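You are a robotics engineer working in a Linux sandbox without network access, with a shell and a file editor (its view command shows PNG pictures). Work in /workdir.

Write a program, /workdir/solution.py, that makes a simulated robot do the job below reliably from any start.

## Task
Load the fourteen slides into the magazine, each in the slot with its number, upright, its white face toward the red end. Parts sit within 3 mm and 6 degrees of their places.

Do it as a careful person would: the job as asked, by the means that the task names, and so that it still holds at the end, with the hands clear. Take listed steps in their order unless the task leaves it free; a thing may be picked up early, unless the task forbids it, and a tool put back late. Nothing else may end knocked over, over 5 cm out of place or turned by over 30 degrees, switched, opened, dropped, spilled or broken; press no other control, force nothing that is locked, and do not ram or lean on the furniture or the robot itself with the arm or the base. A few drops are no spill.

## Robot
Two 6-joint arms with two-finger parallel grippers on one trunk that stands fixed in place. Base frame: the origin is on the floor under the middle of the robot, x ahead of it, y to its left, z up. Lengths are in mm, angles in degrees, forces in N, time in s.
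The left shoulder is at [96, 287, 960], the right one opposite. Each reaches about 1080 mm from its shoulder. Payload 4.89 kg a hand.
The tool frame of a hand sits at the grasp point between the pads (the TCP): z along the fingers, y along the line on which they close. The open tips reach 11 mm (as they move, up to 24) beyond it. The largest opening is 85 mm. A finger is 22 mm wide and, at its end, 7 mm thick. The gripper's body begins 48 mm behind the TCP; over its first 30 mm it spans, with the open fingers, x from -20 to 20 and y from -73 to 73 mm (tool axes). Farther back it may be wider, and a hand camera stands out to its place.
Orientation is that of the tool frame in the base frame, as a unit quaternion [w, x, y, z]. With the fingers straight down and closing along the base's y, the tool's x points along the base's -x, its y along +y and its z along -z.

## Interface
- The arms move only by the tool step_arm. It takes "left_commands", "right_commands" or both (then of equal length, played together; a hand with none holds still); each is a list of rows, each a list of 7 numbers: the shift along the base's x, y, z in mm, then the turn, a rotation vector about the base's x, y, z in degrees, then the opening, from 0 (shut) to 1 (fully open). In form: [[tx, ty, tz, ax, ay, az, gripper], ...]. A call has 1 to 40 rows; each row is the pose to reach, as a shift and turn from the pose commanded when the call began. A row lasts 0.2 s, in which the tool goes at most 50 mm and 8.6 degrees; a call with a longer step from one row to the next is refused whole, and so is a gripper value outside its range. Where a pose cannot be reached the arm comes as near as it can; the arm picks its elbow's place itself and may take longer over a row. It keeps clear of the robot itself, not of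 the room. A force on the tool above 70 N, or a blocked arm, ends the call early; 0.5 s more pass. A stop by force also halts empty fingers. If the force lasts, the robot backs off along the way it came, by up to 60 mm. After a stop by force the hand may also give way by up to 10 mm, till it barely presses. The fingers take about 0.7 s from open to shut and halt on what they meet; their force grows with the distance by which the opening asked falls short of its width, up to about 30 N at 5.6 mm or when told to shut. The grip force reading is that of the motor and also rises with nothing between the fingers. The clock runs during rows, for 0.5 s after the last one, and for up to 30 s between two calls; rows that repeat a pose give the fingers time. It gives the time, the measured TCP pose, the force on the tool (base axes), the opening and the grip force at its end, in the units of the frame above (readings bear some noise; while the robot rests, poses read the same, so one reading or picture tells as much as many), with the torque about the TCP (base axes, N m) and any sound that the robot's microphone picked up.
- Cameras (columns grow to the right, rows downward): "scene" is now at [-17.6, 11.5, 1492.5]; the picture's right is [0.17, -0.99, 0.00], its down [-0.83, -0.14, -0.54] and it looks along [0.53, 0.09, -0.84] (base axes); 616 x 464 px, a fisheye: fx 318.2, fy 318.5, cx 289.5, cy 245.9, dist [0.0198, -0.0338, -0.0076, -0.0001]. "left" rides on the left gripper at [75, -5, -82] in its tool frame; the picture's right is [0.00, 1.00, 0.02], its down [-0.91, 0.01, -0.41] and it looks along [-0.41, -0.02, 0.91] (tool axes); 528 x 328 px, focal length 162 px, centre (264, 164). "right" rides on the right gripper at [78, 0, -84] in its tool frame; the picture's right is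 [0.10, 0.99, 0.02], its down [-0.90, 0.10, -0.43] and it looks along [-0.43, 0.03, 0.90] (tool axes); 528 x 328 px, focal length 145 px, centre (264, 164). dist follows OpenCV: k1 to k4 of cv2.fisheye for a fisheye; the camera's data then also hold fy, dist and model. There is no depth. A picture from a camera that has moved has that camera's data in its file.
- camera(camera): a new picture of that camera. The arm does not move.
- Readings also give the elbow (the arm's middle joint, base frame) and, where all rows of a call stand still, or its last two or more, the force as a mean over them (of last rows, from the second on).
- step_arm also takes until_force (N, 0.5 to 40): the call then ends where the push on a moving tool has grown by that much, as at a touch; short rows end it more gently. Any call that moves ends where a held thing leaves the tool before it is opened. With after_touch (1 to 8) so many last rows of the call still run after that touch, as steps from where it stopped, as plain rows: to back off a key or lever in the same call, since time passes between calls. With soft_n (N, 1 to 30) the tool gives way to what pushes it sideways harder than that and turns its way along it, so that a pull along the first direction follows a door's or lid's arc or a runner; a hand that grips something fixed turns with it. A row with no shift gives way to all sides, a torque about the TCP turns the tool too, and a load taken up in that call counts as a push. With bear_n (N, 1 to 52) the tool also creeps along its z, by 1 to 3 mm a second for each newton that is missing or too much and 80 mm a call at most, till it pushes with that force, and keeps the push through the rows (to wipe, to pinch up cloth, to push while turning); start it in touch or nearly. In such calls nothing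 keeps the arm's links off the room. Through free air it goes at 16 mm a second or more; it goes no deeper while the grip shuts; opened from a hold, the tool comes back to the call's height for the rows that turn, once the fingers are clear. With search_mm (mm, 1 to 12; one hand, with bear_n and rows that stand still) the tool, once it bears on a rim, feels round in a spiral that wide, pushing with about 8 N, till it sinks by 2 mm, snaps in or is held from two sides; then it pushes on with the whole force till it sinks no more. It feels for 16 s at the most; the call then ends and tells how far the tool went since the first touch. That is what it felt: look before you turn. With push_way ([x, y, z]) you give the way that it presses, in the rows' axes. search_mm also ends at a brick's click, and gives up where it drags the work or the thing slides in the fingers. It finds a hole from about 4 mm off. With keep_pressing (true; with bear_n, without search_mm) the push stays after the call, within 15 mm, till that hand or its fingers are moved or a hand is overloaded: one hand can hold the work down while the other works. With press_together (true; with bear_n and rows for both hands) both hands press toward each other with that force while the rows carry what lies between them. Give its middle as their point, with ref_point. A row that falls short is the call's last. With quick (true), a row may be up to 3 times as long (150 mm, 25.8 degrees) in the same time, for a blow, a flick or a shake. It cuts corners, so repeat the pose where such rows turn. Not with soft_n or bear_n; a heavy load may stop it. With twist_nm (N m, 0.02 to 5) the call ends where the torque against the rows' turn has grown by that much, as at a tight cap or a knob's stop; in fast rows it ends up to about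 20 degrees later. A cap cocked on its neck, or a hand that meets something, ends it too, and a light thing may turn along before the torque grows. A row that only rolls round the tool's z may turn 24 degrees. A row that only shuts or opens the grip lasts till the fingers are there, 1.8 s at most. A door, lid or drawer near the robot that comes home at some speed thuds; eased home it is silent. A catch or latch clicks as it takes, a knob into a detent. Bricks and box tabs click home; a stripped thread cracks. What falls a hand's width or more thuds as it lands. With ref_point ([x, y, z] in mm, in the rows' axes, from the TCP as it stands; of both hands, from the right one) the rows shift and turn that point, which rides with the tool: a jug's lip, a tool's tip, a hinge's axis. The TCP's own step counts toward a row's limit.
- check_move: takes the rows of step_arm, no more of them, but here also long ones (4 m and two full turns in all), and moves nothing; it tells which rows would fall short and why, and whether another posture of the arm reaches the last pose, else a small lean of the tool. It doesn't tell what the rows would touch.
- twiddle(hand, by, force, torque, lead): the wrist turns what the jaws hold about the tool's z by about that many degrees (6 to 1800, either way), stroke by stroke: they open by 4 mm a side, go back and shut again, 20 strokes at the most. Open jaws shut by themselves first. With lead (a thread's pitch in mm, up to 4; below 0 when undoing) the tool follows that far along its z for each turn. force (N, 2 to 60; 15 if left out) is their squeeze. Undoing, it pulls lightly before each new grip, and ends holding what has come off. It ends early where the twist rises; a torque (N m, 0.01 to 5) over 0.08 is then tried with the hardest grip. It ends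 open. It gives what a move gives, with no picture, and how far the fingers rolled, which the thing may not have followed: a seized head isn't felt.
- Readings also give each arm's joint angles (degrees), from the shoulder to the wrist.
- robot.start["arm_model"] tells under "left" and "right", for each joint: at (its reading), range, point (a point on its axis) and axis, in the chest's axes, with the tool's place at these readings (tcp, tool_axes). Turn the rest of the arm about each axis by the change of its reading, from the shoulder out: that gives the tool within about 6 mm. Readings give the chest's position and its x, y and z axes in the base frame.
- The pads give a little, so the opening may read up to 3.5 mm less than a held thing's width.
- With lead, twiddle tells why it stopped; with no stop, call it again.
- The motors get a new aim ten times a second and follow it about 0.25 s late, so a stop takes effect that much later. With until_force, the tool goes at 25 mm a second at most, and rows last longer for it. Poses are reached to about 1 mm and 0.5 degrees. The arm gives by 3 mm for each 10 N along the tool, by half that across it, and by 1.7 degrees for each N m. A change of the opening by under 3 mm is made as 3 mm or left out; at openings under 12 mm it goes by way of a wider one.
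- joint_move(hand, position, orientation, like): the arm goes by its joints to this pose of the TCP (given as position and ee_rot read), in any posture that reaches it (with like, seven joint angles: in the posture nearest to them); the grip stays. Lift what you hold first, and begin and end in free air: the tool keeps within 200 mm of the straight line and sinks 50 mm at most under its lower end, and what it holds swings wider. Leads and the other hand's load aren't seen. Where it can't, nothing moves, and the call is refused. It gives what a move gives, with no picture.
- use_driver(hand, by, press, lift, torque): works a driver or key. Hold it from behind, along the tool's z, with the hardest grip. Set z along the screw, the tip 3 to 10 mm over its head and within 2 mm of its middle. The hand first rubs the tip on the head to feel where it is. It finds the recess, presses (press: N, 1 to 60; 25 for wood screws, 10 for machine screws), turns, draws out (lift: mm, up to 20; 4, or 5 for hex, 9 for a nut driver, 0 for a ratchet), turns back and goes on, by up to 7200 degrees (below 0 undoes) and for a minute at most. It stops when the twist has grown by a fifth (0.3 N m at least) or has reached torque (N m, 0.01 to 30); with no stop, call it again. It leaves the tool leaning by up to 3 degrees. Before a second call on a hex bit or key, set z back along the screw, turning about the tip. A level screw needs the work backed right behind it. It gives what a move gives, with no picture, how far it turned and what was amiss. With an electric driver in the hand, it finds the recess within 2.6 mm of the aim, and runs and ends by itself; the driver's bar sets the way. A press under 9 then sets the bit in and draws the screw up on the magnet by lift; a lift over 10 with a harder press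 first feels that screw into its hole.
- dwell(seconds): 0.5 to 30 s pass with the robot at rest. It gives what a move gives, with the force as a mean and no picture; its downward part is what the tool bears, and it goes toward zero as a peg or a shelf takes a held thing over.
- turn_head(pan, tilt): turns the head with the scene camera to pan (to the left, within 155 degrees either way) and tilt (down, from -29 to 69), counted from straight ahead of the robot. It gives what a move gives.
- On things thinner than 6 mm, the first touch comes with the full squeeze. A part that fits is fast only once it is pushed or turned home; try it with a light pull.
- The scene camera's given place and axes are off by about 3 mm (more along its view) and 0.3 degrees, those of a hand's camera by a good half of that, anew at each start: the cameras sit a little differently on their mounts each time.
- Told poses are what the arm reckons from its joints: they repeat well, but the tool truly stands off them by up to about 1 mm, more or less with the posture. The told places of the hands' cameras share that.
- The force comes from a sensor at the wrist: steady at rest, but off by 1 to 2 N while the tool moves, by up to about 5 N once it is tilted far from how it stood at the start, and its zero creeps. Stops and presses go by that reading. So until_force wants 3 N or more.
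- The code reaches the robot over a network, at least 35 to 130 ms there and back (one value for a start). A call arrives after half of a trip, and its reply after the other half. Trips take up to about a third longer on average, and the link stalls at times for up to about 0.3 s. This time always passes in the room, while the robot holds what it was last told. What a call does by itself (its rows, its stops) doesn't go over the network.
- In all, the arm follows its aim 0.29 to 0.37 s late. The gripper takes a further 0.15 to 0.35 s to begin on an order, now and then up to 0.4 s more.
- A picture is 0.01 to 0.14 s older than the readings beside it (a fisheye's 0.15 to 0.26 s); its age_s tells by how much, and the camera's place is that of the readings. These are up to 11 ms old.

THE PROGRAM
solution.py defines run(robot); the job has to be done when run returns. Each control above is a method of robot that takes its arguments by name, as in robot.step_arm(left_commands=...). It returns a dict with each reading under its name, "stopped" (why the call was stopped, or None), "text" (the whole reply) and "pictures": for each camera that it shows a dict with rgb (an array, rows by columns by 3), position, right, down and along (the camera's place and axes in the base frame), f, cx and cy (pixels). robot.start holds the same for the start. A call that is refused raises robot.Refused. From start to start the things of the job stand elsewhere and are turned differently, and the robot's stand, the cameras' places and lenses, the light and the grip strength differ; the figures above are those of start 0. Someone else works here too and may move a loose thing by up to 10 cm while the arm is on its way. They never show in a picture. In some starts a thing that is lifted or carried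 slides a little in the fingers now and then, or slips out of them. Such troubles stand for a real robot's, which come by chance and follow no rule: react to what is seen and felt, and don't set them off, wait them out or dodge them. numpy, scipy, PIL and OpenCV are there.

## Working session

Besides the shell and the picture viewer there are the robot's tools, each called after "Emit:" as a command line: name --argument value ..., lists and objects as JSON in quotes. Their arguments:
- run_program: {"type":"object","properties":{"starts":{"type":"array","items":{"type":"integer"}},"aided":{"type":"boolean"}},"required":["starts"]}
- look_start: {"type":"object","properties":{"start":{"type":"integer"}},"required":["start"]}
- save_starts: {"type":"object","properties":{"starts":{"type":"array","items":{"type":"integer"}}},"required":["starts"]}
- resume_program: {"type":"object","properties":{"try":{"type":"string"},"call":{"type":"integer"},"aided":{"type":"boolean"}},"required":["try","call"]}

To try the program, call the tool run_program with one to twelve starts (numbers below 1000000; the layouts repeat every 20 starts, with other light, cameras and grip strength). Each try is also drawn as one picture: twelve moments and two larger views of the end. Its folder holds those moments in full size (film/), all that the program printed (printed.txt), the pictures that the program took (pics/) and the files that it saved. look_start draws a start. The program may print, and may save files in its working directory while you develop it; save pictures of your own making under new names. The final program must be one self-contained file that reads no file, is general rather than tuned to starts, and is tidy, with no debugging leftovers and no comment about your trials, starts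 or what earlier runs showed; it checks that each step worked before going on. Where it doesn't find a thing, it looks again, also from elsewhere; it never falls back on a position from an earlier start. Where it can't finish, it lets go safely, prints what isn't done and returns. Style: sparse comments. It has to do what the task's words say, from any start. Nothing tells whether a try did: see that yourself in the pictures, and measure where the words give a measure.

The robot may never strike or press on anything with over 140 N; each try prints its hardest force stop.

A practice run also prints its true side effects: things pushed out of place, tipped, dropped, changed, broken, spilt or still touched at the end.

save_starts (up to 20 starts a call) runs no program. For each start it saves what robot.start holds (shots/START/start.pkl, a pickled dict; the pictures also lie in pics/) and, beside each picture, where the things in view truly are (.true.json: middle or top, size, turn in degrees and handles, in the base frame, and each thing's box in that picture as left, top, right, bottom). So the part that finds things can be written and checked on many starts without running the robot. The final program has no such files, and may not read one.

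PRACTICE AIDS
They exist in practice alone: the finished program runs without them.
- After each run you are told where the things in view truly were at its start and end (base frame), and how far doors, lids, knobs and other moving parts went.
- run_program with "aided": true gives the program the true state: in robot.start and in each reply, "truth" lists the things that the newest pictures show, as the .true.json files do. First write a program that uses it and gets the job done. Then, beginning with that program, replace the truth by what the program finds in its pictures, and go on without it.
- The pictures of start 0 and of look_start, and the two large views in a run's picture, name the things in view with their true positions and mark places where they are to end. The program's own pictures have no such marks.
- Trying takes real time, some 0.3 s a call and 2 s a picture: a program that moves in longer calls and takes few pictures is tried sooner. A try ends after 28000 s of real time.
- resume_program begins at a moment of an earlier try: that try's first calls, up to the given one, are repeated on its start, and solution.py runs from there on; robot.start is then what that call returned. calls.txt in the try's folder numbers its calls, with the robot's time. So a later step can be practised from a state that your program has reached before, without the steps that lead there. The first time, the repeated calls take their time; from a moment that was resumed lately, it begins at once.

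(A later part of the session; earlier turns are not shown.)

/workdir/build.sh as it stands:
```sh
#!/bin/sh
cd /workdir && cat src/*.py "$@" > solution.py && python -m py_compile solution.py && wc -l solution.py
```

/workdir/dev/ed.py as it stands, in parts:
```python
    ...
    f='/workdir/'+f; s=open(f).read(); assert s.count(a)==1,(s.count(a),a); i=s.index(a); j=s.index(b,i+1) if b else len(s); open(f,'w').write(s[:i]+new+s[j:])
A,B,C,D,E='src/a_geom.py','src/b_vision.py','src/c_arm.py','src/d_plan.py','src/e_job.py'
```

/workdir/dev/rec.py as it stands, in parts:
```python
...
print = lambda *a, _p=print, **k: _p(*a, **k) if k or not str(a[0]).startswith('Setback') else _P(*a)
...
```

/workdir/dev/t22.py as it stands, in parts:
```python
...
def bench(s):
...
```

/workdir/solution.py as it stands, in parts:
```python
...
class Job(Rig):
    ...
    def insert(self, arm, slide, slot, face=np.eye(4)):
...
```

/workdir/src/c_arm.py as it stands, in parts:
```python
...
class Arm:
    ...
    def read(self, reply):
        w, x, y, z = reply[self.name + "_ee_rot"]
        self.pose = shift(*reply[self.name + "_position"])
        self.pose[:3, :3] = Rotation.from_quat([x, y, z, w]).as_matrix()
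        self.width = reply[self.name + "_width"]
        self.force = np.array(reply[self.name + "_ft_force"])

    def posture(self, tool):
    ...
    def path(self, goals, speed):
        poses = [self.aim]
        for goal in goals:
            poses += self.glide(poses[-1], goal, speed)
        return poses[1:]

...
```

```bash
cd /workdir; cat src/b_vision.py
```

```text
# ---------------------------------------------------------------- outlines

class Outline:
    """A thing's edges in short pieces, each with the normals of the two faces that meet there."""

    def __init__(self, solids, piece, edges):
        self.solids = solids
        pieces = []
        for start, end, faces in edges:
            cuts = np.linspace(start, end, int(np.ceil(length(end - start) / piece)) + 1)
            pieces += [((a + b) / 2, (b - a) * 0.4, faces) for a, b in zip(cuts, cuts[1:])]
        self.middles, self.halves, self.faces = map(np.array, zip(*pieces))
        self.ways = np.eye(3)[abs(self.halves).argmax(1)]


def box_edges(*limits):
    """The edges of a box; each face's normal is as long as that face is wide."""
    edges, sizes = [], np.ptp(limits, axis=1)
    for along, i, j in product(range(3), (0, 1), (0, 1)):
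        u, v = (along + 1) % 3, (along + 2) % 3
        ends, faces = np.zeros((2, 3)), np.zeros((2, 3))
        ends[:, along], ends[:, u], ends[:, v] = limits[along], limits[u][i], limits[v][j]
        faces[0, u], faces[1, v] = (2 * i - 1) * sizes[v], (2 * j - 1) * sizes[u]
        if sizes[along] > 10:
            edges.append((*ends, faces))
    return edges


def top_edges(sides, *limits):
    return [edge for edge in box_edges(*limits) if np.sign(edge[2].sum(0)).tolist() in [[*side, 1] for side in sides]]


def print_edges(normal, *limits):
    """The edges of a rectangle that is printed on a face."""
    return [(a, b, [normal, normal]) for a, b, faces in box_edges(*limits) if faces.sum(0) @ normal > 0]


LINE = Outline(NOTHING, 6, [(np.array([0, -15, 0]), np.array([0, 15, 0]), [(12, 0, 0)] * 2)])
SLIDE = Outline(SLIDE_BOX @ np.diag([0.9, 0.99, 0.99, 1]), 13,
                box_edges((-1.5, 1.5), (-25, 25), (-25, 25))
                + print_edges((12, 0, 0), (1.5, 1.5), (-18, 18), (-12, 12))
                + print_edges((-12, 0, 0), (-1.5, -1.5), (-18, 18), (-12, 12)))
MAGAZINE = Outline(MAGAZINE_BOXES, 9,
                   top_edges([(-1, 0), (1, 0), (0, 1)], (-96.7, 96.7), (-43.7, 43.7), (0, 8))
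                   + top_edges([(-1, 0), (1, 0)], (-94.9, -88.4), (-28.9, 28.9), (8, 32.6))
                   + top_edges([(0, -1), (0, 1)], (-88, 88), (-29, 29), (8, WALL_TOP))
                   + print_edges((0, 0, 10), (-84.4, 84.4), (-43.2, -30.3), (8.4, 8.4)))
STAND = Outline(STAND_BOXES @ np.diag([0.99, 0.99, 0.99, 1]), 25,
                [edge for box in STAND_BOXES
                 for edge in top_edges([(-1, 0), (1, 0), (0, -1), (0, 1)], *apply(box, [[-1] * 3, [1] * 3]).T)])


# ---------------------------------------------------------------- pictures

class View:
    """A picture with its camera."""

    def __init__(self, picture, mount_error=np.eye(4)):
        self.rgb = picture["rgb"].astype(np.float32)
        self.size = np.array(self.rgb.shape[1::-1])
        told = shift(*picture["position"])
        told[:3, :3] = Rotation.from_matrix(np.transpose([picture[k] for k in ("right", "down", "along")])).as_matrix()
        self.pose = told @ mount_error
        self.focal = np.array([picture["f"], picture.get("fy", picture["f"])])
        self.centre = np.array([picture["cx"], picture["cy"]]) - 0.5
        self.fisheye = picture.get("dist")
        self.depth = np.pad(np.full(self.size[::-1] - 6, np.inf), 3, constant_values=-np.inf)

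    @property
    def eye(self):
        return self.pose[:3, 3]

    def project(self, points):
        local = (points - self.eye) @ self.pose[:3, :3]
        flat = local[..., :2] / np.maximum(local[..., 2:], 1.0)
        if self.fisheye is not None:
            radius = length(flat)[..., None]
            flat = unit(flat) * np.arctan(radius) * np.polyval([*self.fisheye[::-1], 1], np.arctan(radius) ** 2)
        return self.centre + self.focal * flat

    def rays(self, pixels):
        flat = (pixels - self.centre) / self.focal
        return flat @ self.pose[:3, :2].T + self.pose[:3, 2]

    def colours(self, pixels):
        grid = pixels.reshape(len(pixels), -1, 2).astype(np.float32)
        colours = cv2.remap(self.rgb, grid, None, cv2.INTER_CUBIC, borderMode=cv2.BORDER_REPLICATE)
        return colours.reshape(pixels.shape[:-1] + (3,))

    def relative_to(self, frame):
        view = copy(self)
        view.pose = inv(frame) @ self.pose
        return view

    def among(self, solids):
        """This view, knowing that these boxes hide what lies behind them."""
        view = copy(self)
        view.depth = self.depth.copy()
        for box in solids:
            corners = self.project(apply(box, list(product((-1, 1), repeat=3))))
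            (left, top), (right, bottom) = np.clip([corners.min(0), corners.max(0) + 1], 0, self.size).astype(int)
            part = view.depth[top:bottom, left:right]
            rays = self.rays(np.mgrid[top:bottom, left:right][::-1].reshape(2, -1).T)
            np.minimum(part, first_hit(self.eye, rays, box[None]).reshape(part.shape), out=part)
        return view

    def beside(self, slides):
        """This view, blind where it shows the windows of these slides."""
        plain = self.among(joined(pose @ SLIDE_BOX for pose in slides))
        view = plain.among(joined(pose @ WINDOW_BOX for pose in slides))
        view.depth[view.depth < plain.depth] = -np.inf
        return view

    def shows(self, points):
        cells = np.clip(self.project(points) + 0.5, 0, self.size - 1).astype(int)
        return (points - self.eye) @ self.pose[:3, 2] < self.depth[cells[..., 1], cells[..., 0]] + 1.5

    def dazzled(self, pose):
        """Whether a slide in this pose is too bright for its window to show."""
        spots = apply(pose, np.mgrid[:1, -20:21:8, -20:21:8].reshape(3, -1).T)
        return (self.colours(self.project(spots)).mean(-1) > 215).mean() > 0.6

    @cached_property
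    def doubled(self):
        """The picture at twice its size, with its shadows lifted."""
        lifted = 16 * np.sqrt(cv2.GaussianBlur(self.rgb, (0, 0), 0.5))
        return cv2.resize(lifted, None, fx=2, fy=2, interpolation=cv2.INTER_CUBIC)

    @cached_property
    def edge_distances(self):
        """For each of twelve directions, the distance to the nearest edge running that way, in tenths of a pixel."""
        mixed = self.doubled @ np.float32([[0.33, 0.35, 0.2], [0.33, -0.35, 0.2], [0.33, 0, -0.4]])
        across, down = (cv2.Sobel(mixed, cv2.CV_32F, *order) for order in ((1, 0), (0, 1)))
        strongest = np.hypot(across, down).argmax(-1)[..., None]
        across, down = (np.take_along_axis(slope, strongest, -1)[..., 0] for slope in (across, down))
        floor = max(9.0, 3.2 * np.median(np.hypot(across, down)))
        edges = cv2.Canny(np.int16(8 * across), np.int16(8 * down), 6 * floor, 10 * floor, L2gradient=True) > 0
        way = np.arctan2(across, -down)
        maps = [cv2.distanceTransform(np.uint8(~edges | (abs(np.sin(way - k * np.pi / 12)) > 0.3)), cv2.DIST_L2, 3)
                for k in range(12)]
        return np.uint8(np.minimum(maps, 50) * 5)

    def agreement(self, outline, poses, tolerance):
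        """For many poses: the outline's length that lies on edges, and its whole length, by the thing's axes."""
        axes = poses[:, :3, :3].swapaxes(1, 2)
        middles = outline.middles @ axes + poses[:, None, :3, 3]
        pixels = self.project(middles)
        runs = self.project(middles + outline.halves @ axes) - pixels
        toward = unit((axes @ (self.eye - poses[:, :3, 3])[..., None])[..., 0])
        facing = np.maximum(toward @ outline.faces[:, 0].T, toward @ outline.faces[:, 1].T) > 1.5
        shown = self.shows(middles)
        weights = np.minimum(length(runs), 6) * facing * np.where(shown, 1, 0.3)
        cells = np.clip(2 * pixels + 1, 0, 2 * self.size - 1).astype(int)
        ways = np.round(np.arctan2(runs[..., 1], runs[..., 0]) * 12 / np.pi).astype(int) % 12
        misses = self.edge_distances[ways, cells[..., 1], cells[..., 0]] / (10 * tolerance)
        matched = np.where(shown, 1 / (1 + misses ** 4), 0.5)
        return np.array([weights * matched @ outline.ways, weights @ outline.ways])

    def sight(self, outline, pose, reach):
        """The outline's visible pieces; for each, the nearest edge point, its normal and whether there is one."""
        middles, halves = apply(pose, outline.middles), outline.halves @ pose[:3, :3].T
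        toward = apply(inv(pose), self.eye) - outline.middles
        widths = (outline.faces @ toward[..., None])[..., 0] * self.focal[0] / length(toward)[:, None] ** 2
        first, last = self.project(middles - halves), self.project(middles + halves)
        seen = (widths.max(1) > 1) & self.shows(middles - halves) & self.shows(middles + halves)
        seen &= (length(last - first) > 2) & (first_hit(self.eye, middles - self.eye, pose @ outline.solids) > 1)
        if not seen.any():
            return seen, np.empty((0, 2)), np.empty((0, 2)), np.empty(0, bool)
        normals = unit(last - first)[seen] @ [[0, 1], [-1, 0]]
        offsets = np.arange(-reach - 1, reach + 1.01, 0.25)
        lines = np.linspace(first[seen], last[seen], 8, axis=1)
        profiles = self.colours(lines[:, :, None] + normals[:, None, None] * offsets[:, None]).mean(1)
        slopes = length(profiles[:, 6:] - profiles[:, :-6]) / np.sqrt(profiles.mean((1, 2)) + 10)[:, None]
        before, peaks, after = slopes[:, :-2], slopes[:, 1:-1], slopes[:, 2:]
        places = offsets[4:-4] + 0.125 * (before - after) / np.minimum(before - 2 * peaks + after, -1e-6)
        merits = np.sqrt(peaks) * (peaks >= before) * (peaks > after) * (peaks > 0.7)
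        best = (merits * np.exp(-(offsets[4:-4] / reach) ** 2)).argmax(1)
        found = self.project(middles[seen]) + normals * places[np.arange(len(best)), best, None]
        return seen, found, normals, merits.max(1) > 0


# ---------------------------------------------------------------- fitting

def balance(matched, shown):
    """The share of an outline that was found; edges along each axis have to agree."""
    shares = (matched + 0.5) / (shown + 2)
    weights = np.sqrt(shown) + 1e-9
    return np.exp((weights * np.log(shares)).sum(-1) / weights.sum(-1))


def score(outline, views, poses, tolerance):
    parts = np.array_split(poses, 1 + len(poses) * len(outline.middles) // 100000)
    return np.concatenate([balance(*sum(view.agreement(outline, part, tolerance) for view in views)) for part in parts])


def polish(rate, pose, spread, tolerances=(3.0, 2.2, 1.6, 1.2, 1.0), count=150):
    """A narrowing random search round a pose."""
    random = np.random.default_rng(0)
    for k, tolerance in enumerate(tolerances):
        steps = random.normal(size=(count, 6)) * spread * 0.6 ** k
        steps[0] = 0
        scores = rate(advance(pose, steps), tolerance)
        pose = advance(pose, steps[scores.argmax()])
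    return scores.max(), pose


def adjust(outline, views, sights, placings, state, reach):
    """A robust least-squares step. placings maps a state to the thing's pose as each view shows it."""
    def misses(values):
        return np.concatenate([((view.project(apply(pose, outline.middles[seen])) - found) * normals).sum(1)
                               for view, pose, (seen, found, normals, _) in zip(views, placings(values), sights)])

    trust, first = np.concatenate([sight[3] for sight in sights]), misses(state)
    prior, change = np.eye(len(state)), np.zeros(len(state))
    slopes = np.array([(misses(state + 0.01 * step) - first) / 0.01 for step in prior])
    for scale in np.linspace(reach, reach / 3, 6):
        weighted = slopes * 3 * trust / (1 + ((first + change @ slopes) / scale) ** 2) ** 2
        change = -np.linalg.solve(weighted @ slopes.T + prior, weighted @ first + state)
    ways = np.concatenate([outline.ways[sight[0]] for sight in sights])
    return balance(trust / (1 + (misses(state + change) / 1.3) ** 4) @ ways, ways.sum(0)), state + change


def fit(outline, pose, views, slack):
    """Lays an outline on the edges near it. Gives the share of it that was found, and its pose."""
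    state = np.zeros(6)
    for reach in (2.5, 1.75, 1.5):
        sights = [view.sight(outline, advance(pose, state * slack), reach) for view in views]
        share, state = adjust(outline, views, sights, lambda s: [advance(pose, s * slack)] * len(views), state, reach)
    return share, advance(pose, state * slack)


def track(outline, pose, views, slack):
    """Finds a thing that is off by about the slack, given for each of the six coordinates."""
    rough = polish(partial(score, outline, views), pose, slack, count=400)[1]
    starts = [pose] + [rough @ shift(x) for x in (0, -3, 3, -6, 6)]
    return max((fit(outline, start, views, slack) for start in starts), key=itemgetter(0))


def track_magazine(pose, views):
    """Tracks the magazine; as its slots look alike, every shift along it is tried too."""
    share, pose = track(MAGAZINE, pose, views, (4, 4, 0, 0, 0, 1.5))
    shifted = np.array([pose @ shift(x) for x in range(-110, 111, 2)])
    likeliest = shifted[score(MAGAZINE, views, shifted, 1.5).argmax()]
    return max((share, pose), track(MAGAZINE, likeliest, views, (4, 4, 0, 0, 0, 1.5)), key=itemgetter(0))


def calibrate(magazine, views):
    """The magazine's pose and the camera's mounting error that explain all views together."""
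    def unpack(values):
        return advance(magazine, values[:6] * (5, 5, 0.3, 0, 0, 3)), nudge(values[6:] * (2, 2, 3, 0.2, 0.2, 0.2))

    def placings(values):
        pose, mount = unpack(values)
        return [view.pose @ inv(view.pose @ mount) @ pose for view in views]

    poses = [track(MAGAZINE, magazine, [view], (4, 4, 2, 0, 0, 1))[1] for view in views]
    state = np.zeros(12)
    for reach in (8.0, 2.0, 1.5, 1.5):
        sights = [view.sight(MAGAZINE, pose, min(reach, 2)) for view, pose in zip(views, poses)]
        share, state = adjust(MAGAZINE, views, sights, placings, state, reach)
        poses = placings(state)
    return share, *unpack(state)


# ---------------------------------------------------------------- finding

def best_apart(scores, poses, count, radius, degrees=180.0):
    """The best poses, leaving out those that are like a better one."""
    order, chosen = np.argsort(-scores), []
    while len(order) and len(chosen) < count:
        chosen.append(poses[order[0]])
        near = distance(poses[order], chosen[-1]) < radius
        alike = (poses[order, :3, :3] * chosen[-1][:3, :3]).sum(1).min(1) >= np.cos(np.radians(degrees)) - 1e-6
        order = order[~(near & alike)]
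    return chosen


def redness(view, points):
    colours = view.colours(view.project(points)) / (np.median(view.rgb, axis=(0, 1)) + 1)
    return (colours[..., 0] - colours[..., 1:].max(-1)) / (colours[..., 0] + 0.5) * view.shows(points)


def table_grid(height, step):
    return np.mgrid[300:1150:step, -600:700:step, height:height + 0.5][..., 0].transpose(1, 2, 0)


def find_stands(view, table):
    """Tries the stand's outline wherever the picture is full of edges."""
    grid = table_grid(table, 10)
    pixels = view.project(grid + (0, 0, 20))
    cells = np.clip(2 * pixels + 1, 0, 2 * view.size - 1).astype(int)
    busy = np.float32((view.edge_distances.min(0)[cells[..., 1], cells[..., 0]] < 25) & view.shows(grid))
    places = grid.reshape(-1, 3)[np.argsort(-cv2.blur(busy, (15, 15)).ravel())[:1500]]
    poses = nudge([(*place, 0, 0, yaw) for place in places for yaw in range(0, 360, 8)])
    rate = partial(score, STAND, [view])
    seeds = best_apart(rate(poses, 2.5), poses, 24, 30, 20)
    scores, poses = map(np.array, zip(*[polish(rate, seed, (6, 6, 0, 0, 0, 3)) for seed in seeds]))
    return best_apart(scores[scores > 0.55], poses[scores > 0.55], 2, 170)


def red_ended(view, table):
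    """Poses of the magazine at every turn about the reddest spots."""
    turns = np.array([turn("z", yaw) @ shift(90, 0, -32) for yaw in range(0, 360, 3)])
    grid = table_grid(table + 32, 3)
    red = cv2.blur(redness(view, grid), (3, 3)).ravel()
    reddest = np.argsort(-red)[:2000]
    spots = best_apart(red[reddest], nudge(np.pad(grid.reshape(-1, 3)[reddest], [(0, 0), (0, 3)])), 80, 5)
    return joined(spot @ turns for spot in spots)


def displaced(pose):
    """The poses to which a thing may have been pushed."""
    return advance(pose, np.mgrid[-120:121:6, -120:121:6, :1, :1, :1, -32:33:4].reshape(6, -1).T)


def find_magazine(view, poses, stands):
    """Tries the magazine's outline in these poses. Gives its score and pose."""
    for stand in stands:
        poses = poses[(abs(apply(inv(stand), poses[:, :3, 3])[:, :2]) > (110, 140)).any(1)]
    rate = partial(score, MAGAZINE, [view])
    seeds = best_apart(rate(poses, 3.0), poses, 10, 8, 20)
    return max((polish(rate, seed, (5, 5, 0, 0, 0, 2)) for seed in seeds), key=itemgetter(0), default=(0.0, None))


def right_way_round(magazine, views):
    """The empty magazine's pose, turned so that it begins with the redder end."""
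    spots = [(-91.5, y, 32) for y in range(-20, 21, 5)]
    return max(magazine @ SYMMETRIES[:2], key=lambda pose: np.mean([redness(v, apply(pose, spots)) for v in views]))


def find_room(view, table):
    """The room's frame, from the table's front and right edges."""
    def contrast(line, frame):
        points = apply(frame, line)
        light = np.log(view.colours(view.project(points)).mean(-1).clip(0) + 10)
        return (np.diff(light)[:, 0].clip(-0.5, 0.5) * view.shows(points).all(1)).sum()

    front = max((turn("z", yaw / 2) @ shift(x, 0, table) for yaw in range(-32, 33) for x in range(170, 480, 3)),
                key=partial(contrast, np.mgrid[-3:4:6, -450:451:10, :1].T[0]))
    return max((front @ shift(y=-y) for y in range(400, 660, 2)),
               key=partial(contrast, np.mgrid[10:600:10, -3:4:6, :1].T[0].swapaxes(0, 1)))


def straight_edges(views, table, centre, radius):
    """Lines of about a slide's size that the views agree on, as poses with y along them, and their lengths."""
    heights = table + np.mgrid[2:92:2.5, -10:11:10].reshape(2, -1).T @ [[1, 1], [1, -1]]
    found = []
    for view in views:
        lines = cv2.createLineSegmentDetector().detect(np.uint8(view.doubled.mean(-1).clip(0, 255)))[0]
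        rays = view.rays(np.reshape([] if lines is None else lines, (-1, 2, 2)) / 2 - 0.25)
        rays = rays[(rays[..., 2] < -0.2).all(1)]
        ends = view.eye + rays[:, None] * ((heights - view.eye[2]) / rays[:, None, :, 2])[..., None]
        middles, runs = ends.mean(2), ends[:, :, 1] - ends[:, :, 0]
        likely = (length(runs) > 27) & (length(runs) < 57) & (length(middles[..., :2] - centre[:2]) < radius)
        likely &= (heights > table - 3).all(1)
        poses = np.tile(np.eye(4), likely.shape + (1, 1))
        level = unit(np.cross((0, 0, 1), runs))
        poses[..., :3, :] = np.stack([np.cross(unit(runs), level), unit(runs), level, middles], axis=-1)
        scores = np.zeros(likely.shape)
        scores[likely] = score(LINE, views, poses[likely], 1.3)
        scores -= 0.01 * np.minimum(abs(length(runs) - 48), abs(length(runs) - 35))
        for line, ranking in enumerate(np.argsort(-scores)[:, :3]):
            found += [(poses[line, k], length(runs[line, k])) for k in ranking if scores[line, k] > 0.45]
    return found


def likeness(views, poses, credit=0.0):
    """How far each pose shows a plain frame round a coloured window. What is hidden counts with the credit."""
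    frame = [(y, z) for y in (-21.5, 21.5) for z in (-18, -8, 0, 8, 18)] + list(product((-12, 12), (-18.5, 18.5)))
    spots = np.array(frame + list(product((-13, 0, 13), (-8, 0, 8))))
    border, window = np.split(np.arange(len(spots)), [len(frame)])
    agreed = shown = 0.0
    for view in views:
        slant = (poses[:, :3, 0] * unit(view.eye - poses[:, :3, 3])).sum(1, keepdims=True)
        middles = poses[:, :3, 3] + poses[:, :3, 0] * np.sign(slant) * THICK / 2
        points = middles[:, None] + spots @ poses[:, :3, 1:3].swapaxes(1, 2)
        cells = np.clip(2 * view.project(points) + 1, 0, 2 * view.size - 1).astype(int)
        colours = np.log(view.doubled[cells[..., 1], cells[..., 0]].clip(0) + 30)
        visible = view.shows(points)
        ranked = np.sort(np.where(visible[..., None], colours, 9)[:, border], axis=1)
        colours -= ranked[np.arange(len(poses)), visible[:, border].sum(1) // 2, None]
        light = colours.mean(2)
        tint = length(colours - light[..., None])
        alike = 1 / (1 + ((light / 0.06) ** 2 + (tint / 0.05) ** 2) ** 2)
        weights = visible * np.clip(4 * abs(slant) - 0.6, 0, 1)
        cues = (alike, border), (1 - alike, window), (tint / 0.04, window)
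        agreed += np.array([(weights * cue)[:, part].mean(1) for cue, part in cues])
        shown += np.array([weights[:, part].mean(1) for _, part in cues])
    hidden = np.maximum(0.45 * len(views) - shown, 0)
    return np.minimum((agreed + credit * hidden) / (shown + hidden), 1).prod(0)


def slide_rating(views, poses, tolerance, credit=0.0):
    return score(SLIDE, views, poses, tolerance) * np.sqrt(likeness(views, poses, credit))


def levelled(pose):
    """The pose turned so that the axis nearest to the vertical is vertical."""
    axis = pose[:3, abs(pose[2, :3]).argmax()]
    plumb = (0, 0, np.sign(axis[2]))
    return advance(pose, [0, 0, 0, *unit(np.cross(axis, plumb)) * angle(axis, plumb)])


def refine_slide(pose, views, credit=0.0):
    """The slide's rating and exact pose. One that seems about upright or flat is taken to be so."""
    rate = partial(slide_rating, views, credit=credit)
    results = [(1.0, fit(SLIDE, pose, views, (2, 2, 2, 4, 4, 4))[1])]
    if abs(pose[2, :3]).max() > 0.93:
        start = polish(rate, levelled(pose), (2, 2, 2, 0, 0, 3), (1.5, 1.2, 1.0), 80)[1]
        results.append((1.12, fit(SLIDE, start, views, (2, 2, 2, 0, 0, 3))[1]))
    return max(((bonus * rate(pose[None], 1.0)[0], pose) for bonus, pose in results), key=itemgetter(0))


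def find_slides(views, table, centre, radius, solids, proof_needed):
    """Slides in any pose near a place: each straight edge is tried as one of a slide's."""
    rolls = np.array([turn("y", roll) for roll in range(0, 360, 15)])
    poses = []
    for edge, size in straight_edges(views, table, centre, radius):
        spare = (SIDE - size) / 2
        poses += [edge @ rolls @ shift(0, along, SIDE / 2) @ turn("x", quarter)
                  for along in ((0,) if spare < 3 else (-spare, spare)) for quarter in (0, 90)]
        if size < 40:
            poses.append(edge @ rolls @ shift(z=12))
    poses = joined(poses)
    poses = poses[lowest(poses @ SLIDE_BOX) > table - 6]
    for solid in solids:
        inner = np.array([(0, y, z, 1) for y in (-15, 0, 15) for z in (-11, 11)])
        poses = poses[(abs((inv(solid) @ poses @ inner.T)[:, :3]).max(1) > 1).all(1)]
    poses = poses[likeness(views, poses) > 0.28]
    rate = partial(slide_rating, views)
    seeds = best_apart(rate(poses, 2.0), poses, 90, 12, 35)
    polished = [polish(rate, seed, (2, 2, 2, 4, 4, 4), (2.0, 1.5, 1.2, 1.0), 80) for seed in seeds]
    polished.sort(key=itemgetter(0), reverse=True)
    found = []
    for _, pose in sorted((refine_slide(pose, views) for _, pose in polished[:36]), key=itemgetter(0), reverse=True):
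        if any(distance(pose, other) < 8 or gap(pose @ SLIDE_BOX, other @ SLIDE_BOX) < -2 for other in found):
            continue
        if within(pose, centre, radius) and slide_rating(views, pose[None], 1.0)[0] > proof_needed(pose, found):
            found.append(pose)
            views = [view.beside([pose]) for view in views]
    return found


def find_cocked(views, seats):
    """Slides that stand on a corner in these slots, the clearest first."""
    x, y, lift, spin = np.mgrid[-1.5:2:1.5, -6:7:1.5, 0:5:1.5, 0:180:3].reshape(4, -1)
    rise = SIDE / 2 * (abs(np.sin(np.radians(spin))) + abs(np.cos(np.radians(spin))) - 1)
    cocked = nudge(np.transpose([x, y, -lift - rise, spin, 0 * x, 0 * x])[rise > 2])
    found = []
    for seat in seats:
        scores = score(SLIDE, views, seat @ cocked, 1.0)
        pose = seat @ cocked[scores.argmax()]
        if scores.max() > 0.68 and slide_rating(views, pose[None], 1.0, credit=0.8)[0] > 0.43:
            found.append((scores.max(), pose))
    return [pose for _, pose in sorted(found, key=itemgetter(0), reverse=True)]


def find_hold(hold, views):
    """The rating and pose of a held slide, which may have slid, swung or twisted between the pads."""
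    x, z, swing, twist = np.c_[np.mgrid[-6:7:2, -5:9, -60:61:2, :1].reshape(4, -1),
                               np.mgrid[-4:5:2, -4:5, -10:11:2, -15:16:3].reshape(4, -1)]
    twisted = advance(hold, np.outer(twist, [0, 0, 0, *unit(np.cross(hold[:3, 0], (0, 1, 0)))]))
    guesses = shift(z=TIP - 4) @ nudge(np.transpose([x, 0 * x, z, 0 * x, swing, 0 * x])) @ shift(z=4 - TIP) @ twisted
    guesses = joined([guesses, guesses @ turn("x", 90)])
    odds = np.exp(-0.06 * abs(x) - 0.02 * abs(z) - 0.05 * np.sqrt(abs(swing).clip(0, 9)) - 0.3 * (twist != 0))
    best = guesses[(slide_rating(views, guesses, 1.0) * np.r_[odds, 0.9 * odds]).argmax()]
    hold = fit(SLIDE, best, views, (0.6, 0.4, 0.7, 1.5, 1, 1.5))[1]
    return slide_rating(views, hold[None], 1.0)[0], hold


# ---------------------------------------------------------------- reading

# The digits 0 to 9 as bitmaps of 16 by 20 cells of half a millimetre.
FONT = (
    "03c00ff01ff83c383838383c381c781c781c781c781c781c781c381c383c38383c381ff00fe007c0",
    "01c007c00fc03fc031c001c001c001c001c001c001c001c001c001c001c001c001c03ffe3ffe3ffc",
    "07e01ff83ff83c3c781c101c001c003c007800f801f003e007800f001e003c003c007ffc7ffe7ffc",
    "07c01ff03ff87878703800380038003800f003e003e000f80038003c001c703c783c3ff83ff00fc0",
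    "007000f801f801f803f8073806380e380c381838383830387038fffefffe7ffe0038003800380030",
    "3ffc3ffc3ff838003800380078007bf07ff87ffc783c001c001e001e001e783c787c3ff83ff00fe0",
    "03e00ff00ff81c3c3c103800380038c03bf83ff83c3c381c381c381c381c381c1c3c1ff80ff003c0",
    "3ffe3ffe3ffe001e001c003c0038007000f000e001e001c003c003c0078007800780078007800700",
    "07e01ff81ffc3c3c381c381c381c3c381ff80ff01ff83c3c381c781e781e381e381c3e7c1ff807e0",
    "03c00ff01ff83c3c381c781c781e781e381e3c3e1ffe1ffe079c001c001c081c3c381ff81ff007c0",
)


def number_image(number):
    image = np.zeros((24, 44), np.float32)
    for k, digit in enumerate(str(number)):
        glyph = np.unpackbits(np.frombuffer(bytes.fromhex(FONT[int(digit)]), np.uint8)).reshape(20, 16)
        left = 14 + 16 * (k - (len(str(number)) - 1) / 2)
        image += cv2.warpAffine(np.float32(glyph), np.float32([[1, 0, left], [0, 1, 2]]), (44, 24))
    return image


def pattern(images):
    """Images as unit vectors, rid of the smooth shading along their rows."""
    shading = np.linalg.qr(np.vander(np.linspace(-1, 1, images.shape[-1]), 2))[0]
    return unit((images - images @ shading @ shading.T).reshape(-1, images.shape[-2] * images.shape[-1]))


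def read_band(view, pose):
    """How well each number correlates with the band above the slide's window."""
    z, y = np.mgrid[-28.25:-8.5:0.25, -12.25:12.5:0.25]
    pixels = view.project(apply(pose, np.dstack([0 * y + THICK / 2, -y, z])))
    band = -view.colours(pixels).mean(2)
    cuts = pattern(np.lib.stride_tricks.sliding_window_view(band, (47, 87))[..., ::2, ::2])
    cell = [2 * length(np.diff(pixels, axis=axis)).mean() for axis in (1, 0)]
    prints = np.array([cv2.GaussianBlur(number_image(number), (0, 0), blur / cell[0], sigmaY=blur / cell[1],
                                        borderType=cv2.BORDER_CONSTANT) ** glare
                       for blur, glare, number in product((0.5, 0.7, 0.95, 1.25), (1, 2), NUMBERS)])
    return (cuts @ pattern(prints).T).reshape(-1, len(NUMBERS)).max(0)


def facing(eye, pose):
    """The cosine of the angle at which the white face is seen."""
    return unit(eye - apply(pose, BAND)) @ pose[:3, 0]


class Slide:
    """A slide's pose, the views that it rests on, and the evidence for each number."""

    def __init__(self, pose, views):
        self.pose, self.views = pose, views
        self.evidence = np.zeros(len(NUMBERS))

    def read(self, view, pose):
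        """Takes in what the view shows of the number. Gives the pose, turned to agree with the print."""
        for turned in [pose] if self.evidence.any() else pose @ SYMMETRIES:
            if facing(view.eye, turned) > 0.4 and view.shows(apply(turned, BAND_SPOTS)).all():
                match = read_band(view, turned)
                if match.max() > 0.8:
                    self.evidence -= np.log(1 - match.clip(0) ** 2)
                    return turned
        return pose

    def number(self, seated):
        """The number, once it stands out from all others."""
        merits = self.evidence - 0.7 * np.isin(NUMBERS, list(seated))
        second, first = np.argsort(merits)[-2:]
        return NUMBERS[first] if self.evidence.any() and merits[first] - merits[second] > 0.5 else None
```

```bash
cd /workdir; cat src/d_plan.py; cat dev/rec.py
```

```text
# ---------------------------------------------------------------- planning

def contact(holds):
    """The area of a slide's edge that lies under a pad. A hold is the slide's pose in the tool frame."""
    spots = np.mgrid[-24.5:25, -1:2, 1:2].reshape(3, -1)
    normals = holds[..., :3, 0]
    points = np.stack([unit(np.cross(normals, (0, 1, 0))), normals, holds[..., :3, 3]], axis=-1) @ spots
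    return ((abs(points[..., 0, :]) < 11) & (points[..., 2, :] < TIP)).sum(-1)


def firm(holds):
    """Whether a hold still works when it comes out a little off."""
    return np.minimum(*[contact(shift(x, 0, 2.5) @ holds) for x in (-2.5, 2.5)]) >= 12


def edge_holds():
    """All ways to hold a slide by two opposite edges, the plainest first, and a cost for each."""
    options = []
    for (across, depth), lean, along, flip, quarter in product(
            ((0, 1.2), (0, 6), (-8, 1.2), (8, 1.2)), range(0, 360, 15), (-19, -16.2, -8, 0, 8, 16.2, 19),
            (0, 180), (0, 90)):
        hold = shift(across, 0, TIP - depth) @ turn("y", lean) @ shift(z=along) @ turn("ZX", [flip, quarter])
        if contact(hold) >= 14 and lowest(hold @ SLIDE_BOX)[0] > -12:
            cost = (0.2 * abs(across) + 0.4 * abs(along - 16.2 * np.cos(np.radians(lean))) + 0.02 * quarter
                    + 0.1 * abs((lean + 45) % 90 - 45) + max(0, 28 - contact(hold)))
            options.append((cost, hold))
    return map(np.array, zip(*sorted(options, key=itemgetter(0))))


HOLD_COSTS, HOLDS = edge_holds()


def release_height(holds):
    """How far over its seat a slide is let go, so that the pads stay above its neighbours."""
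    pads = (DOWN @ inv(holds))[..., None, :, :] @ PADS
    return np.maximum(SIDE / 2 + 1 - lowest(pads).min(-1), 0)


def backed(tool, height):
    """The pose from which open fingers come down past the gripped edges."""
    closing = tool[:3, 1]
    return shift(*height * unit((0, 0, 1) - closing[2] * closing)) @ tool


def eye_pose(arm, target, azimuth, away, height, tilt):
    """The tool pose that puts the hand's camera so far before and above a point."""
    return (shift(*target) @ turn("z", azimuth) @ shift(-away, 0, height) @ turn("y", -tilt) @ DOWN
            @ shift(*-arm.told_mount[:3, 3]))


def reading_holds(arm, count=8000):
    """Slide poses in the tool frame that show the white face to the hand's camera, the clearest first."""
    random = np.random.default_rng(0)
    places = unit(random.uniform((-0.9, -0.6, 1), (0.9, 0.6, 1), (count, 3))) * random.uniform(90, 150, (count, 1))
    poses = nudge(np.c_[places, Rotation.from_quat(random.normal(size=(count, 4))).as_rotvec(degrees=True)])
    corners = poses[:, :3] @ np.transpose([(0, y, z, 1) for y in (-25, 25) for z in (-25, 25)])
    in_view = (abs(corners[:, :2]) < corners[:, 2:] * [[1.35], [0.85]]).all((1, 2))
    merits = -(poses[:, :3, 0] * places).sum(1) / length(places) ** 2 * in_view
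    return arm.told_mount @ poses[np.argsort(-merits)[:count // 4]]


def partners(hold, others, room):
    """Those of the other holds in which the second hand keeps clear of the first."""
    tools = hold @ inv(others)
    opened = gripper_boxes(WIDE)
    first = joined([opened, finger_boxes(SIDE)])
    second = joined([first, shift(z=-35) @ opened, shift(z=-70) @ opened])
    for k in np.flatnonzero((tools[:, 2, 2] > -0.2) & (tools[:, 2, 2] < 0.65)):
        if gap(first, tools[k] @ opened) > room and gap(first, tools[k] @ second) > room:
            yield others[k]


class Bench:
    """What is known of the things on the table, and the poses that follow from it."""

    def __init__(self, arms):
        self.arms = arms
        self.table = np.mean(TABLE_RANGE)
        self.room = self.middle = self.magazine = None
        self.stands, self.loose, self.seated = [], [], set()
        self.setbacks, self.round = [], 0

    def loaded(self, without=None):
        return joined(slot_pose(self.magazine, number) @ SLIDE_BOX for number in self.seated - {without})

    def fixtures(self):
        return joined([self.magazine @ MAGAZINE_BOXES, self.loaded(), *[stand @ STAND_BOXES for stand in self.stands]])

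    def obstacles(self, without=None):
        return joined([self.fixtures(), *[slide.pose @ SLIDE_BOX for slide in self.loose if slide is not without]])

    def proof_needed(self, pose, others):
        """The rating from which a slide is believed in: higher for an odd pose, endless where it could not rest."""
        box, bearers = pose @ SLIDE_BOX, joined([self.obstacles(), *[other @ SLIDE_BOX for other in others]])
        foot = lowest(box)[0] - self.table
        cores = joined([self.magazine @ MAGAZINE_CORE, self.loaded(), *[stand @ STAND_CORE for stand in self.stands]])
        if min(foot, gap(box, bearers)) > 5 or gap(box, cores) < -2.5:
            return np.inf
        plain = abs(pose[2, :3]).max() > 0.999 and abs(foot - STEPS).min() < 2.5
        return (0.4 if plain and gap(box, self.magazine @ MAGAZINE_SPACE) > 0 else 0.48) - 0.02 * self.round

    def discover(self, views, centre):
        """Adds the slides near a place that are not known yet."""
        def add(poses):
            for pose in poses:
                upright = max(pose @ SYMMETRIES, key=lambda turned: facing(views[0].eye, turned) - turned[2, 2])
                self.loose.append(Slide(upright, views))
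                known.append(upright)

        seats = {slot: slot_pose(self.magazine, slot) for slot in NUMBERS}
        known = [slide.pose for slide in self.loose] + [seats[slot] for slot in self.seated]
        masked = [view.among(self.fixtures()).beside(known) for view in views]
        add(find_slides(masked, self.table, centre, 160, self.obstacles(), self.proof_needed))
        if self.missing() > 0 and within(self.magazine, centre, 130):
            free = [seat for seat in seats.values() if not any(within(pose, seat[:3, 3], 8) for pose in known)]
            add(find_cocked([view.among(self.obstacles()) for view in views], free)[:self.missing()])

    def occupied(self, slot, views):
        """Whether the views show a slide's edges over a slot."""
        hiding = joined([self.magazine @ MAGAZINE_BOXES, self.loaded(slot)])
        poses = np.array([slot_pose(self.magazine, slot) @ shift(x) for x in (-1, 0, 1)])
        return score(SLIDE, [view.among(hiding) for view in views], poses, 1.0).max() > 0.66

    def nearest_arms(self, place):
        """The arms with empty hands."""
        return sorted((arm for arm in self.arms if arm.held is None),
                      key=lambda arm: -arm.side * (place[1] - self.middle[1]))

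    def intrusion(self, arm, tool):
        """By how much the arm comes too near the walls or the shelf. It may be as near as over its own shoulder."""
        points = apply(inv(self.room), np.r_[[arm.base + (0, 0, arm.UPPER)], arm.line(tool)])[:, None]
        shoulder, *others = length(points - points.clip(ROOM[:, 0], ROOM[:, 1])).min(1)
        return max(0.0, min(shoulder - 0.5, arm.RADIUS) - min(others))

    def allows(self, arm, *tools):
        """Whether the arm reaches the poses without unwinding its wrist, and keeps off the room."""
        return (all(arm.reaches(tool, self.table) and not self.intrusion(arm, tool) for tool in tools)
                and np.ptp([arm.posture(tool)[0][3] for tool in tools]) < 90)

    def bare_spot(self):
        """A place near the magazine with nothing round it."""
        centre = self.magazine[:3, 3]
        places = centre + np.mgrid[-220:1:20, -200:201:20, :1].reshape(3, -1).T
        obstacles, probe = self.obstacles(), boxes([(-1, 1), (-1, 1), (0, CEILING)])
        return min(places, key=lambda place: length(place - centre) + 0.4 * abs(place[1])
                   + 3 * max(0, 75 - gap(shift(*place) @ probe, obstacles)))

    def failures(self, slide):
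        return [tool for pose, tool in self.setbacks if distance(pose, slide.pose) < 10]

    def missing(self):
        """How many slides are neither seated nor at a known place where they can be expected to be gripped."""
        return len(NUMBERS) - len(self.seated) - sum(len(self.failures(slide)) < 2 for slide in self.loose)

    def next_slide(self):
        """What lies on the magazine comes first, then what stands, from the lowest, then what lies, from the top."""
        def rank(slide):
            standing = abs(slide.pose[2, 0]) < 0.1
            return (len(self.failures(slide)), gap(slide.pose @ SLIDE_BOX, self.magazine @ MAGAZINE_SPACE) > 0,
                    not standing, slide.pose[1, 3] < self.middle[1], slide.pose[2, 3] * (1 if standing else -1))

        return min((slide for slide in self.loose if len(self.failures(slide)) < 5), key=rank, default=None)

    def plan_detour(self, arm, start, goal):
        """The poses by which an arm gets past the room and the other arm."""
        beside = joined(other.solids(other.aim) for other in self.arms if other is not arm)
        best = (np.inf, [])
        for degrees, ends in [(0, []), *product((7, -7, 15, -15, 25, -25, 40), ([start], [goal], [start, goal]))]:
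            stops = [arm.swung(pose, degrees) for pose in ends]
            harm = sum(self.intrusion(arm, pose) ** 2 + 9 * max(0, 3 - gap(arm.solids(pose), beside)) ** 2
                       for pose in arm.path([start, *stops, goal], 25))
            if harm < best[0]:
                best = (harm, stops)
            if harm < 10:
                break
        return best[1]

    def plan_survey(self, centre):
        """An arm and its poses for two slanting views of a place and one from above."""
        def first(arm, azimuth, *stances):
            tools = [eye_pose(arm, centre, azimuth, *stance) for stance in stances]
            return [tool for tool in tools if self.allows(arm, tool)][:1]

        swing, away, height = STANCES[self.round]
        ways = [stand[:3, 0] * np.sign(stand[0, 0]) for stand in self.stands if within(stand, centre, 150)]
        ahead = bearing([*ways, centre][0]) + swing
        slants = [(away, height, bearing((height, away)) + tilt) for tilt in (-14, -24, 8)]
        for arm in self.nearest_arms(centre):
            slanting = [tool for aside in (-25, 25, 0, -55, 55, -90, 90) for tool in first(arm, ahead + aside, *slants)]
            steep = first(arm, bearing(centre - arm.base),
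                          (30, 250, 0), (50, 250, 20), (100, 250, 35), (200, 250, 45), (-70, 250, 0))
            if len(slanting) >= 2 and steep:
                return arm, slanting[:2] + steep
        return None

    def plan_peek(self, pose, arms, tries):
        """An arm and its pose for a close look at the band of a standing slide; each try takes another angle."""
        obstacles, gripper = self.obstacles(), gripper_boxes(WIDE)
        for arm, tilt, swing in product(arms, (0, 20, 35, -20), np.roll((0, -18, 18, -36, 36), -2 * tries)):
            tool = eye_pose(arm, apply(pose, BAND), bearing(-pose[:3, 0]) + swing, 76, 116, tilt)
            eye = apply(tool, arm.told_mount[:3, 3])
            if (self.allows(arm, tool, shift(z=40) @ tool) and gap(tool @ gripper, obstacles) > 3
                    and first_hit(eye, apply(pose, BAND_SPOTS) - eye, obstacles).min() > 0.93):
                return arm, tool
        return None

    def fits(self, arm, hold, slot, lift=120):
        """Whether the arm can put a slide that it holds so into a slot, with reach to spare for the lift."""
        tool = shift(z=release_height(hold)) @ slot_pose(self.magazine, slot) @ inv(hold)
        return (release_height(hold) < 14 and self.allows(arm, tool, shift(z=lift) @ tool)
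                and gap(tool @ gripper_boxes(WIDE)[4:], self.fixtures()) > lift / 20)

    def plan_stopover(self, arm, hold, lift=120):
        """A free slot in which a slide that is held so can wait for a better grip, and the way round."""
        def neighbours(slot):
            return len(self.seated & {slot - 1, slot + 1})

        for slot, face in product(sorted(set(NUMBERS) - self.seated, key=neighbours), SYMMETRIES[:2]):
            if neighbours(slot) < 2 and self.fits(arm, hold @ face, slot, lift):
                return slot, face
        return None

    def plan_pick(self, slide):
        """The arm, hold and opening with which a slide is best taken."""
        number = slide.number(self.seated) or np.mean(NUMBERS)
        obstacles, failures = self.obstacles(slide), self.failures(slide)
        tools = slide.pose @ inv(HOLDS)
        leans = np.degrees(np.arccos(np.clip(-tools[:, 2, 2], -1, 1)))
        costs = HOLD_COSTS + 0.2 * leans + 3 * (HOLDS[:, 0, 0] < -0.5)
        for failure in failures:
            costs += 25 * (abs(tools[:, :3, 1] @ failure[:3, 1]) > 0.9) / (1 + distance(tools, failure) / 10)
        possible = (leans < 50) & (lowest(tools[:, None] @ PADS).min(1) > self.table - 3)
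        plainest = shift(z=TIP + 15) @ SYMMETRIES[:2]
        finishers = {arm for arm in self.arms for hold in plainest if self.fits(arm, hold, number)}
        best = (np.inf, None)
        for k in filter(possible.__getitem__, np.argsort(costs)):
            for extra, arm in zip((0, 12), self.nearest_arms(slide.pose[:3, 3])):
                cost = costs[k] + extra
                if cost >= best[0] or not self.allows(arm, tools[k], backed(tools[k], 60), shift(z=100) @ tools[k]):
                    continue
                if not self.fits(arm, HOLDS[k], number):
                    cost += 30
                    if cost < best[0] and not self.plan_stopover(arm, HOLDS[k]):
                        cost += 15 if finishers - {arm} else 35
                for opening in (WIDE, NARROW):
                    if cost < best[0]:
                        swept = joined(backed(tools[k], height) @ gripper_boxes(width)
                                       for height, width in ((4, SIDE - 4), (4, opening), (40, opening)))
                        room = gap(swept, obstacles)
                        total = cost + WIDE - opening + 8 * max(0, 2.5 - room) + 30 * max(0, -room)
                        if room > -3 and total < best[0]:
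                            best = (total, (arm, HOLDS[k], opening))
        if best[1] is None:
            raise Trouble("a slide cannot be gripped where it lies")
        return best[1]

    def plan_meeting(self, spot, holds):
        """A pose of the slide in the air at which each arm can take up its hold."""
        left, right = (holds[arm][2, :3] for arm in self.arms)
        down, across = unit(left + right), unit(right - left)
        frame = np.eye(4)
        frame[:3, :3] = np.cross(across, -down), across, -down
        for height, pitch, yaw, roll in product((85, 135, 190), (10, 35), (0, -20, 20, -40, 40), (0, -10, 10)):
            pose = shift(*spot) @ shift(z=height) @ turn("ZYX", [yaw, -pitch, roll]) @ frame
            tools = {arm: pose @ inv(hold) for arm, hold in holds.items()}
            if all(self.allows(arm, tool, tool @ shift(z=-STANDOFF)) for arm, tool in tools.items()):
                first, second = (arm.solids(tool) for arm, tool in tools.items())
                both = joined([first, second])
                if (min(gap(first[-4:], second), gap(first, second[-4:])) > 5 and gap(both, self.obstacles()) > 15
                        and lowest(both).min() > self.table + 25):
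                    return pose
        return None

    def plan_show(self, holder, viewer, hold):
        """The slide's pose and the second hand's hold for a look at the face toward the hold's x."""
        spot = self.bare_spot()
        bands = np.r_[BAND_SPOTS, BAND_SPOTS * (1, 1, -1)] * (1.1, 1.1, 1)
        for other in partners(hold, reading_holds(viewer), 15):
            eye = apply(inv(other), viewer.told_mount[:3, 3])
            fingers = inv(other) @ finger_boxes(WIDE)
            hiding = joined([inv(hold) @ gripper_boxes(SIDE), fingers])
            if first_hit(eye, bands - eye, hiding).min() > 1 and gap(SLIDE_BOX, fingers) > 12:
                pose = self.plan_meeting(spot, {holder: hold, viewer: other})
                if pose is not None:
                    return pose, other
        raise Trouble("the slide cannot be shown to the other hand")

    def plan_handover(self, giver, taker, number):
        """The slide's pose and the taker's hold: one that fits the slot, or one from which it can be handed back so."""
        spot = self.bare_spot()
        holds = HOLDS[firm(HOLDS)]
        fitting = {arm: joined(hold[None] for hold in holds if self.fits(arm, hold, number)) for arm in self.arms}

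        def meetings(first, hold, second, others):
            for other in partners(hold, others, 2.5):
                pose = self.plan_meeting(spot, {first: hold, second: other})
                if pose is not None:
                    yield pose, other

        for pose, other in meetings(giver, giver.held, taker, fitting[taker]):
            return pose, other
        for pose, other in meetings(giver, giver.held, taker, holds):
            if next(meetings(taker, other, giver, fitting[giver]), None):
                return pose, other
        raise Trouble("no handover brings the slide upright")




import pickle as _pickle, traceback as _tb, sys as _sys, time as _time
np.set_printoptions(suppress=True, precision=1, linewidth=200)
_notes = open('notes.txt', 'w'); _R = []
def _P(*a): print(len(_R[0].log) - 1, *a, file=_notes, flush=True)
def _where():
    f = _sys._getframe(2); o = []
    while f:
        if isinstance(f.f_locals.get('self'), Job) and f.f_code.co_name not in ('play', 'look', 'load_all', 'load'): o.append(f.f_code.co_name)
        f = f.f_back
    return '/'.join(o[::-1])
class _Rec:
    def __init__(s, robot):
        s._r = robot; s.start = robot.start; s.Refused = robot.Refused; s.log = [('start', {}, robot.start)]
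    def __getattr__(s, name):
        f = getattr(s._r, name)
        def call(**kw):
            if len(s.log) > 1800: raise KeyError('dev limit')
            r = f(**kw); keep = dict(r)
            if name != 'camera': keep.pop('pictures', None); keep.pop('truth', None)
            j = _R[1] if len(_R) > 1 else None; b = j and j.bench
            st = j and dict(mag=b.magazine, stands=list(b.stands), loose=[x.pose for x in b.loose], seated=set(b.seated), table=b.table, held=[a.held for a in j.arms], err=[a.mount_error for a in j.arms], middle=b.middle, room=b.room)
            s.log.append((name, dict(kw, tag=_where(), state=st), keep))
            if r.get('stopped'): _P('STOP', _where(), r['stopped'][:70])
            return r
        return call
def _spy(owner, name, show):
    f = owner[name] if isinstance(owner, dict) else getattr(owner, name)
    def g(*a, **k):
        t = _time.process_time()
        try: r = f(*a, **k)
        except Trouble as e: _P('TROUBLE', name, e); raise
        m = show(r, *a); t = _time.process_time() - t
        if m is not None: _P(name, m, '(%.0fs)' % t if t > 8 else '')
        return r
    owner.__setitem__(name, g) if isinstance(owner, dict) else setattr(owner, name, g)
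def _v(T): return difference(np.eye(4), T)
def _s(T): return '%s n%s z%s' % ((T[:3, 3] - (0, 0, _R[1].bench.table)).round(), T[:3, 0], T[:3, 2])
_G = globals()
_spy(Job, '__init__', lambda r, j, *a: _R.append(j))
_spy(_G, 'calibrate', lambda r, m, v: '%.2f %s %s n=%d' % (r[0], difference(m, r[1]), _v(r[2]), len(v)))
_spy(_G, 'find_magazine', lambda r, *a: '%.2f %s' % (r[0], _v(r[1])))
_spy(_G, 'find_hold', lambda r, h, v: '%.2f d%s n=%d' % (r[0], difference(h, r[1]), len(v)))
_spy(_G, 'read_band', lambda r, *a: '%d %.2f %.2f' % (r.argmax() + 1, r.max(), np.sort(r)[-2]) if r.max() > .6 or 'inspect' in _where() else None)
_spy(_G, 'fit', lambda r, o, p, *a: 'mag %.2f %s' % (r[0], _v(inv(p) @ r[1])[[0, 1, 5]]) if _where().endswith('sight_magazine') else None)
_spy(_G, 'track', lambda r, o, p, *a: '%s %.2f %s' % ('mag' if o is MAGAZINE else 'stand', r[0], difference(p, r[1])[[0, 1, 5]]) if 'calib' not in _where() else None)
_spy(_G, 'slide_rating', lambda r, v, p, t, *a: 'sight %.2f' % r[0] if _sys._getframe(2).f_code.co_name == 'sight_slide' else None)
_spy(_G, 'find_slides', lambda r, v, t, c, *a: '%s: ' % c[:2].round() + ' '.join('%.2f%s' % (slide_rating(v, p[None], 1.)[0], '' if abs(p[2, 2]) > .99 else _s(p)) for p in r))
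_spy(Bench, 'plan_pick', lambda r, b, s: '%s %s %s slide %s' % (r[0].name, _v(r[1]), r[2], _s(s.pose)))
_spy(Bench, 'plan_show', lambda r, *a: '%s %s' % (_s(r[0]), _v(r[1])))
_spy(Bench, 'plan_handover', lambda r, *a: '%s %s' % (_s(r[0]), _v(r[1])))
_spy(Bench, 'plan_stopover', lambda r, *a: '%d %d' % (r[0], r[1][0, 0]) if r and 'pick' not in _where() else None)
_spy(Job, 'survey', lambda *a: None)
_spy(Job, 'inspect', lambda r, j, s: '%s seated %d loose %d' % (s, len(j.bench.seated), len(j.bench.loose)) if len(s) and 'survey' in _where() or len(s) > 1 else None)
_spy(Job, 'feel_table', lambda r, j: '%.1f' % j.bench.table)
_spy(Job, 'load', lambda r, j, s: 'DONE %d t=%.0f' % (len(j.bench.seated), [x[2] for x in _R[0].log if 'clock' in x[2]][-1]['clock']))
_run = run
print = lambda *a, _p=print, **k: _p(*a, **k) if k or not str(a[0]).startswith('Setback') else _P(*a)
def run(robot):
    rec = _Rec(robot); _R.append(rec)
    try:
        _run(rec)
    except Exception:
        print(_tb.format_exc()[-900:])
    finally:
        print('setbacks', len(_R[1].bench.setbacks), 'round', _R[1].bench.round)
        _pickle.dump(rec.log, open('rec.pkl', 'wb'))
```

```bash
cd /workdir; python3 - <<'E'
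import sys; sys.path.insert(0,'dev')
s=open('src/c_arm.py').read() if 'self.force' in open('src/c_arm.py').read() else None
s=s.replace('''        self.force = np.array(reply[self.name + "_ft_force"])\n''','')
open('src/c_arm.py','w').write(s)
r=open('dev/rec.py').read()
r=r.replace("print('setbacks', len(_R[1].bench.setbacks), 'round', _R[1].bench.round)","import resource; print('setbacks', len(_R[1].bench.setbacks), 'round', _R[1].bench.round, 'MB', resource.getrusage(0).ru_maxrss // 1024)")
open('dev/rec.py','w').write(r)
E
./build.sh dev/rec.py; grep -c . solution.py; du -sh runs; df -h /workdir | tail -1; cat dev/t52.py
```

```text
1664 solution.py
1398
5.5G	runs
/dev/vda        252G  8.1G   74G  10% /
from rp import *
L=log(sys.argv[1])
for i in range(int(sys.argv[2]),min(len(L),int(sys.argv[3])+1)):
    n,k,r=L[i]; st=k['state']
    if n=='camera':
        c=k['camera']; T=tool(shots(sys.argv[1])[i]) if c!='scene' else np.eye(4)
        ts=[t for t in r.get('truth',[]) if t['name']=='mounted slide' and length(np.array(t['centre'])-T[:3,3])<80]
        print(i,k['tag'],[(apply(inv(T),t['centre']).round(1),t.get('yaw'),t.get('size')) for t in ts], [difference(np.eye(4),h) for h in st['held'] if h is not None])
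    else:
        c='left' if 'left_commands' in k else 'right'
        print(i,k['tag'],c,r[c+'_position'],r[c+'_width'],r[c+'_ft_force'],(r['stopped'] or '')[:60])
```

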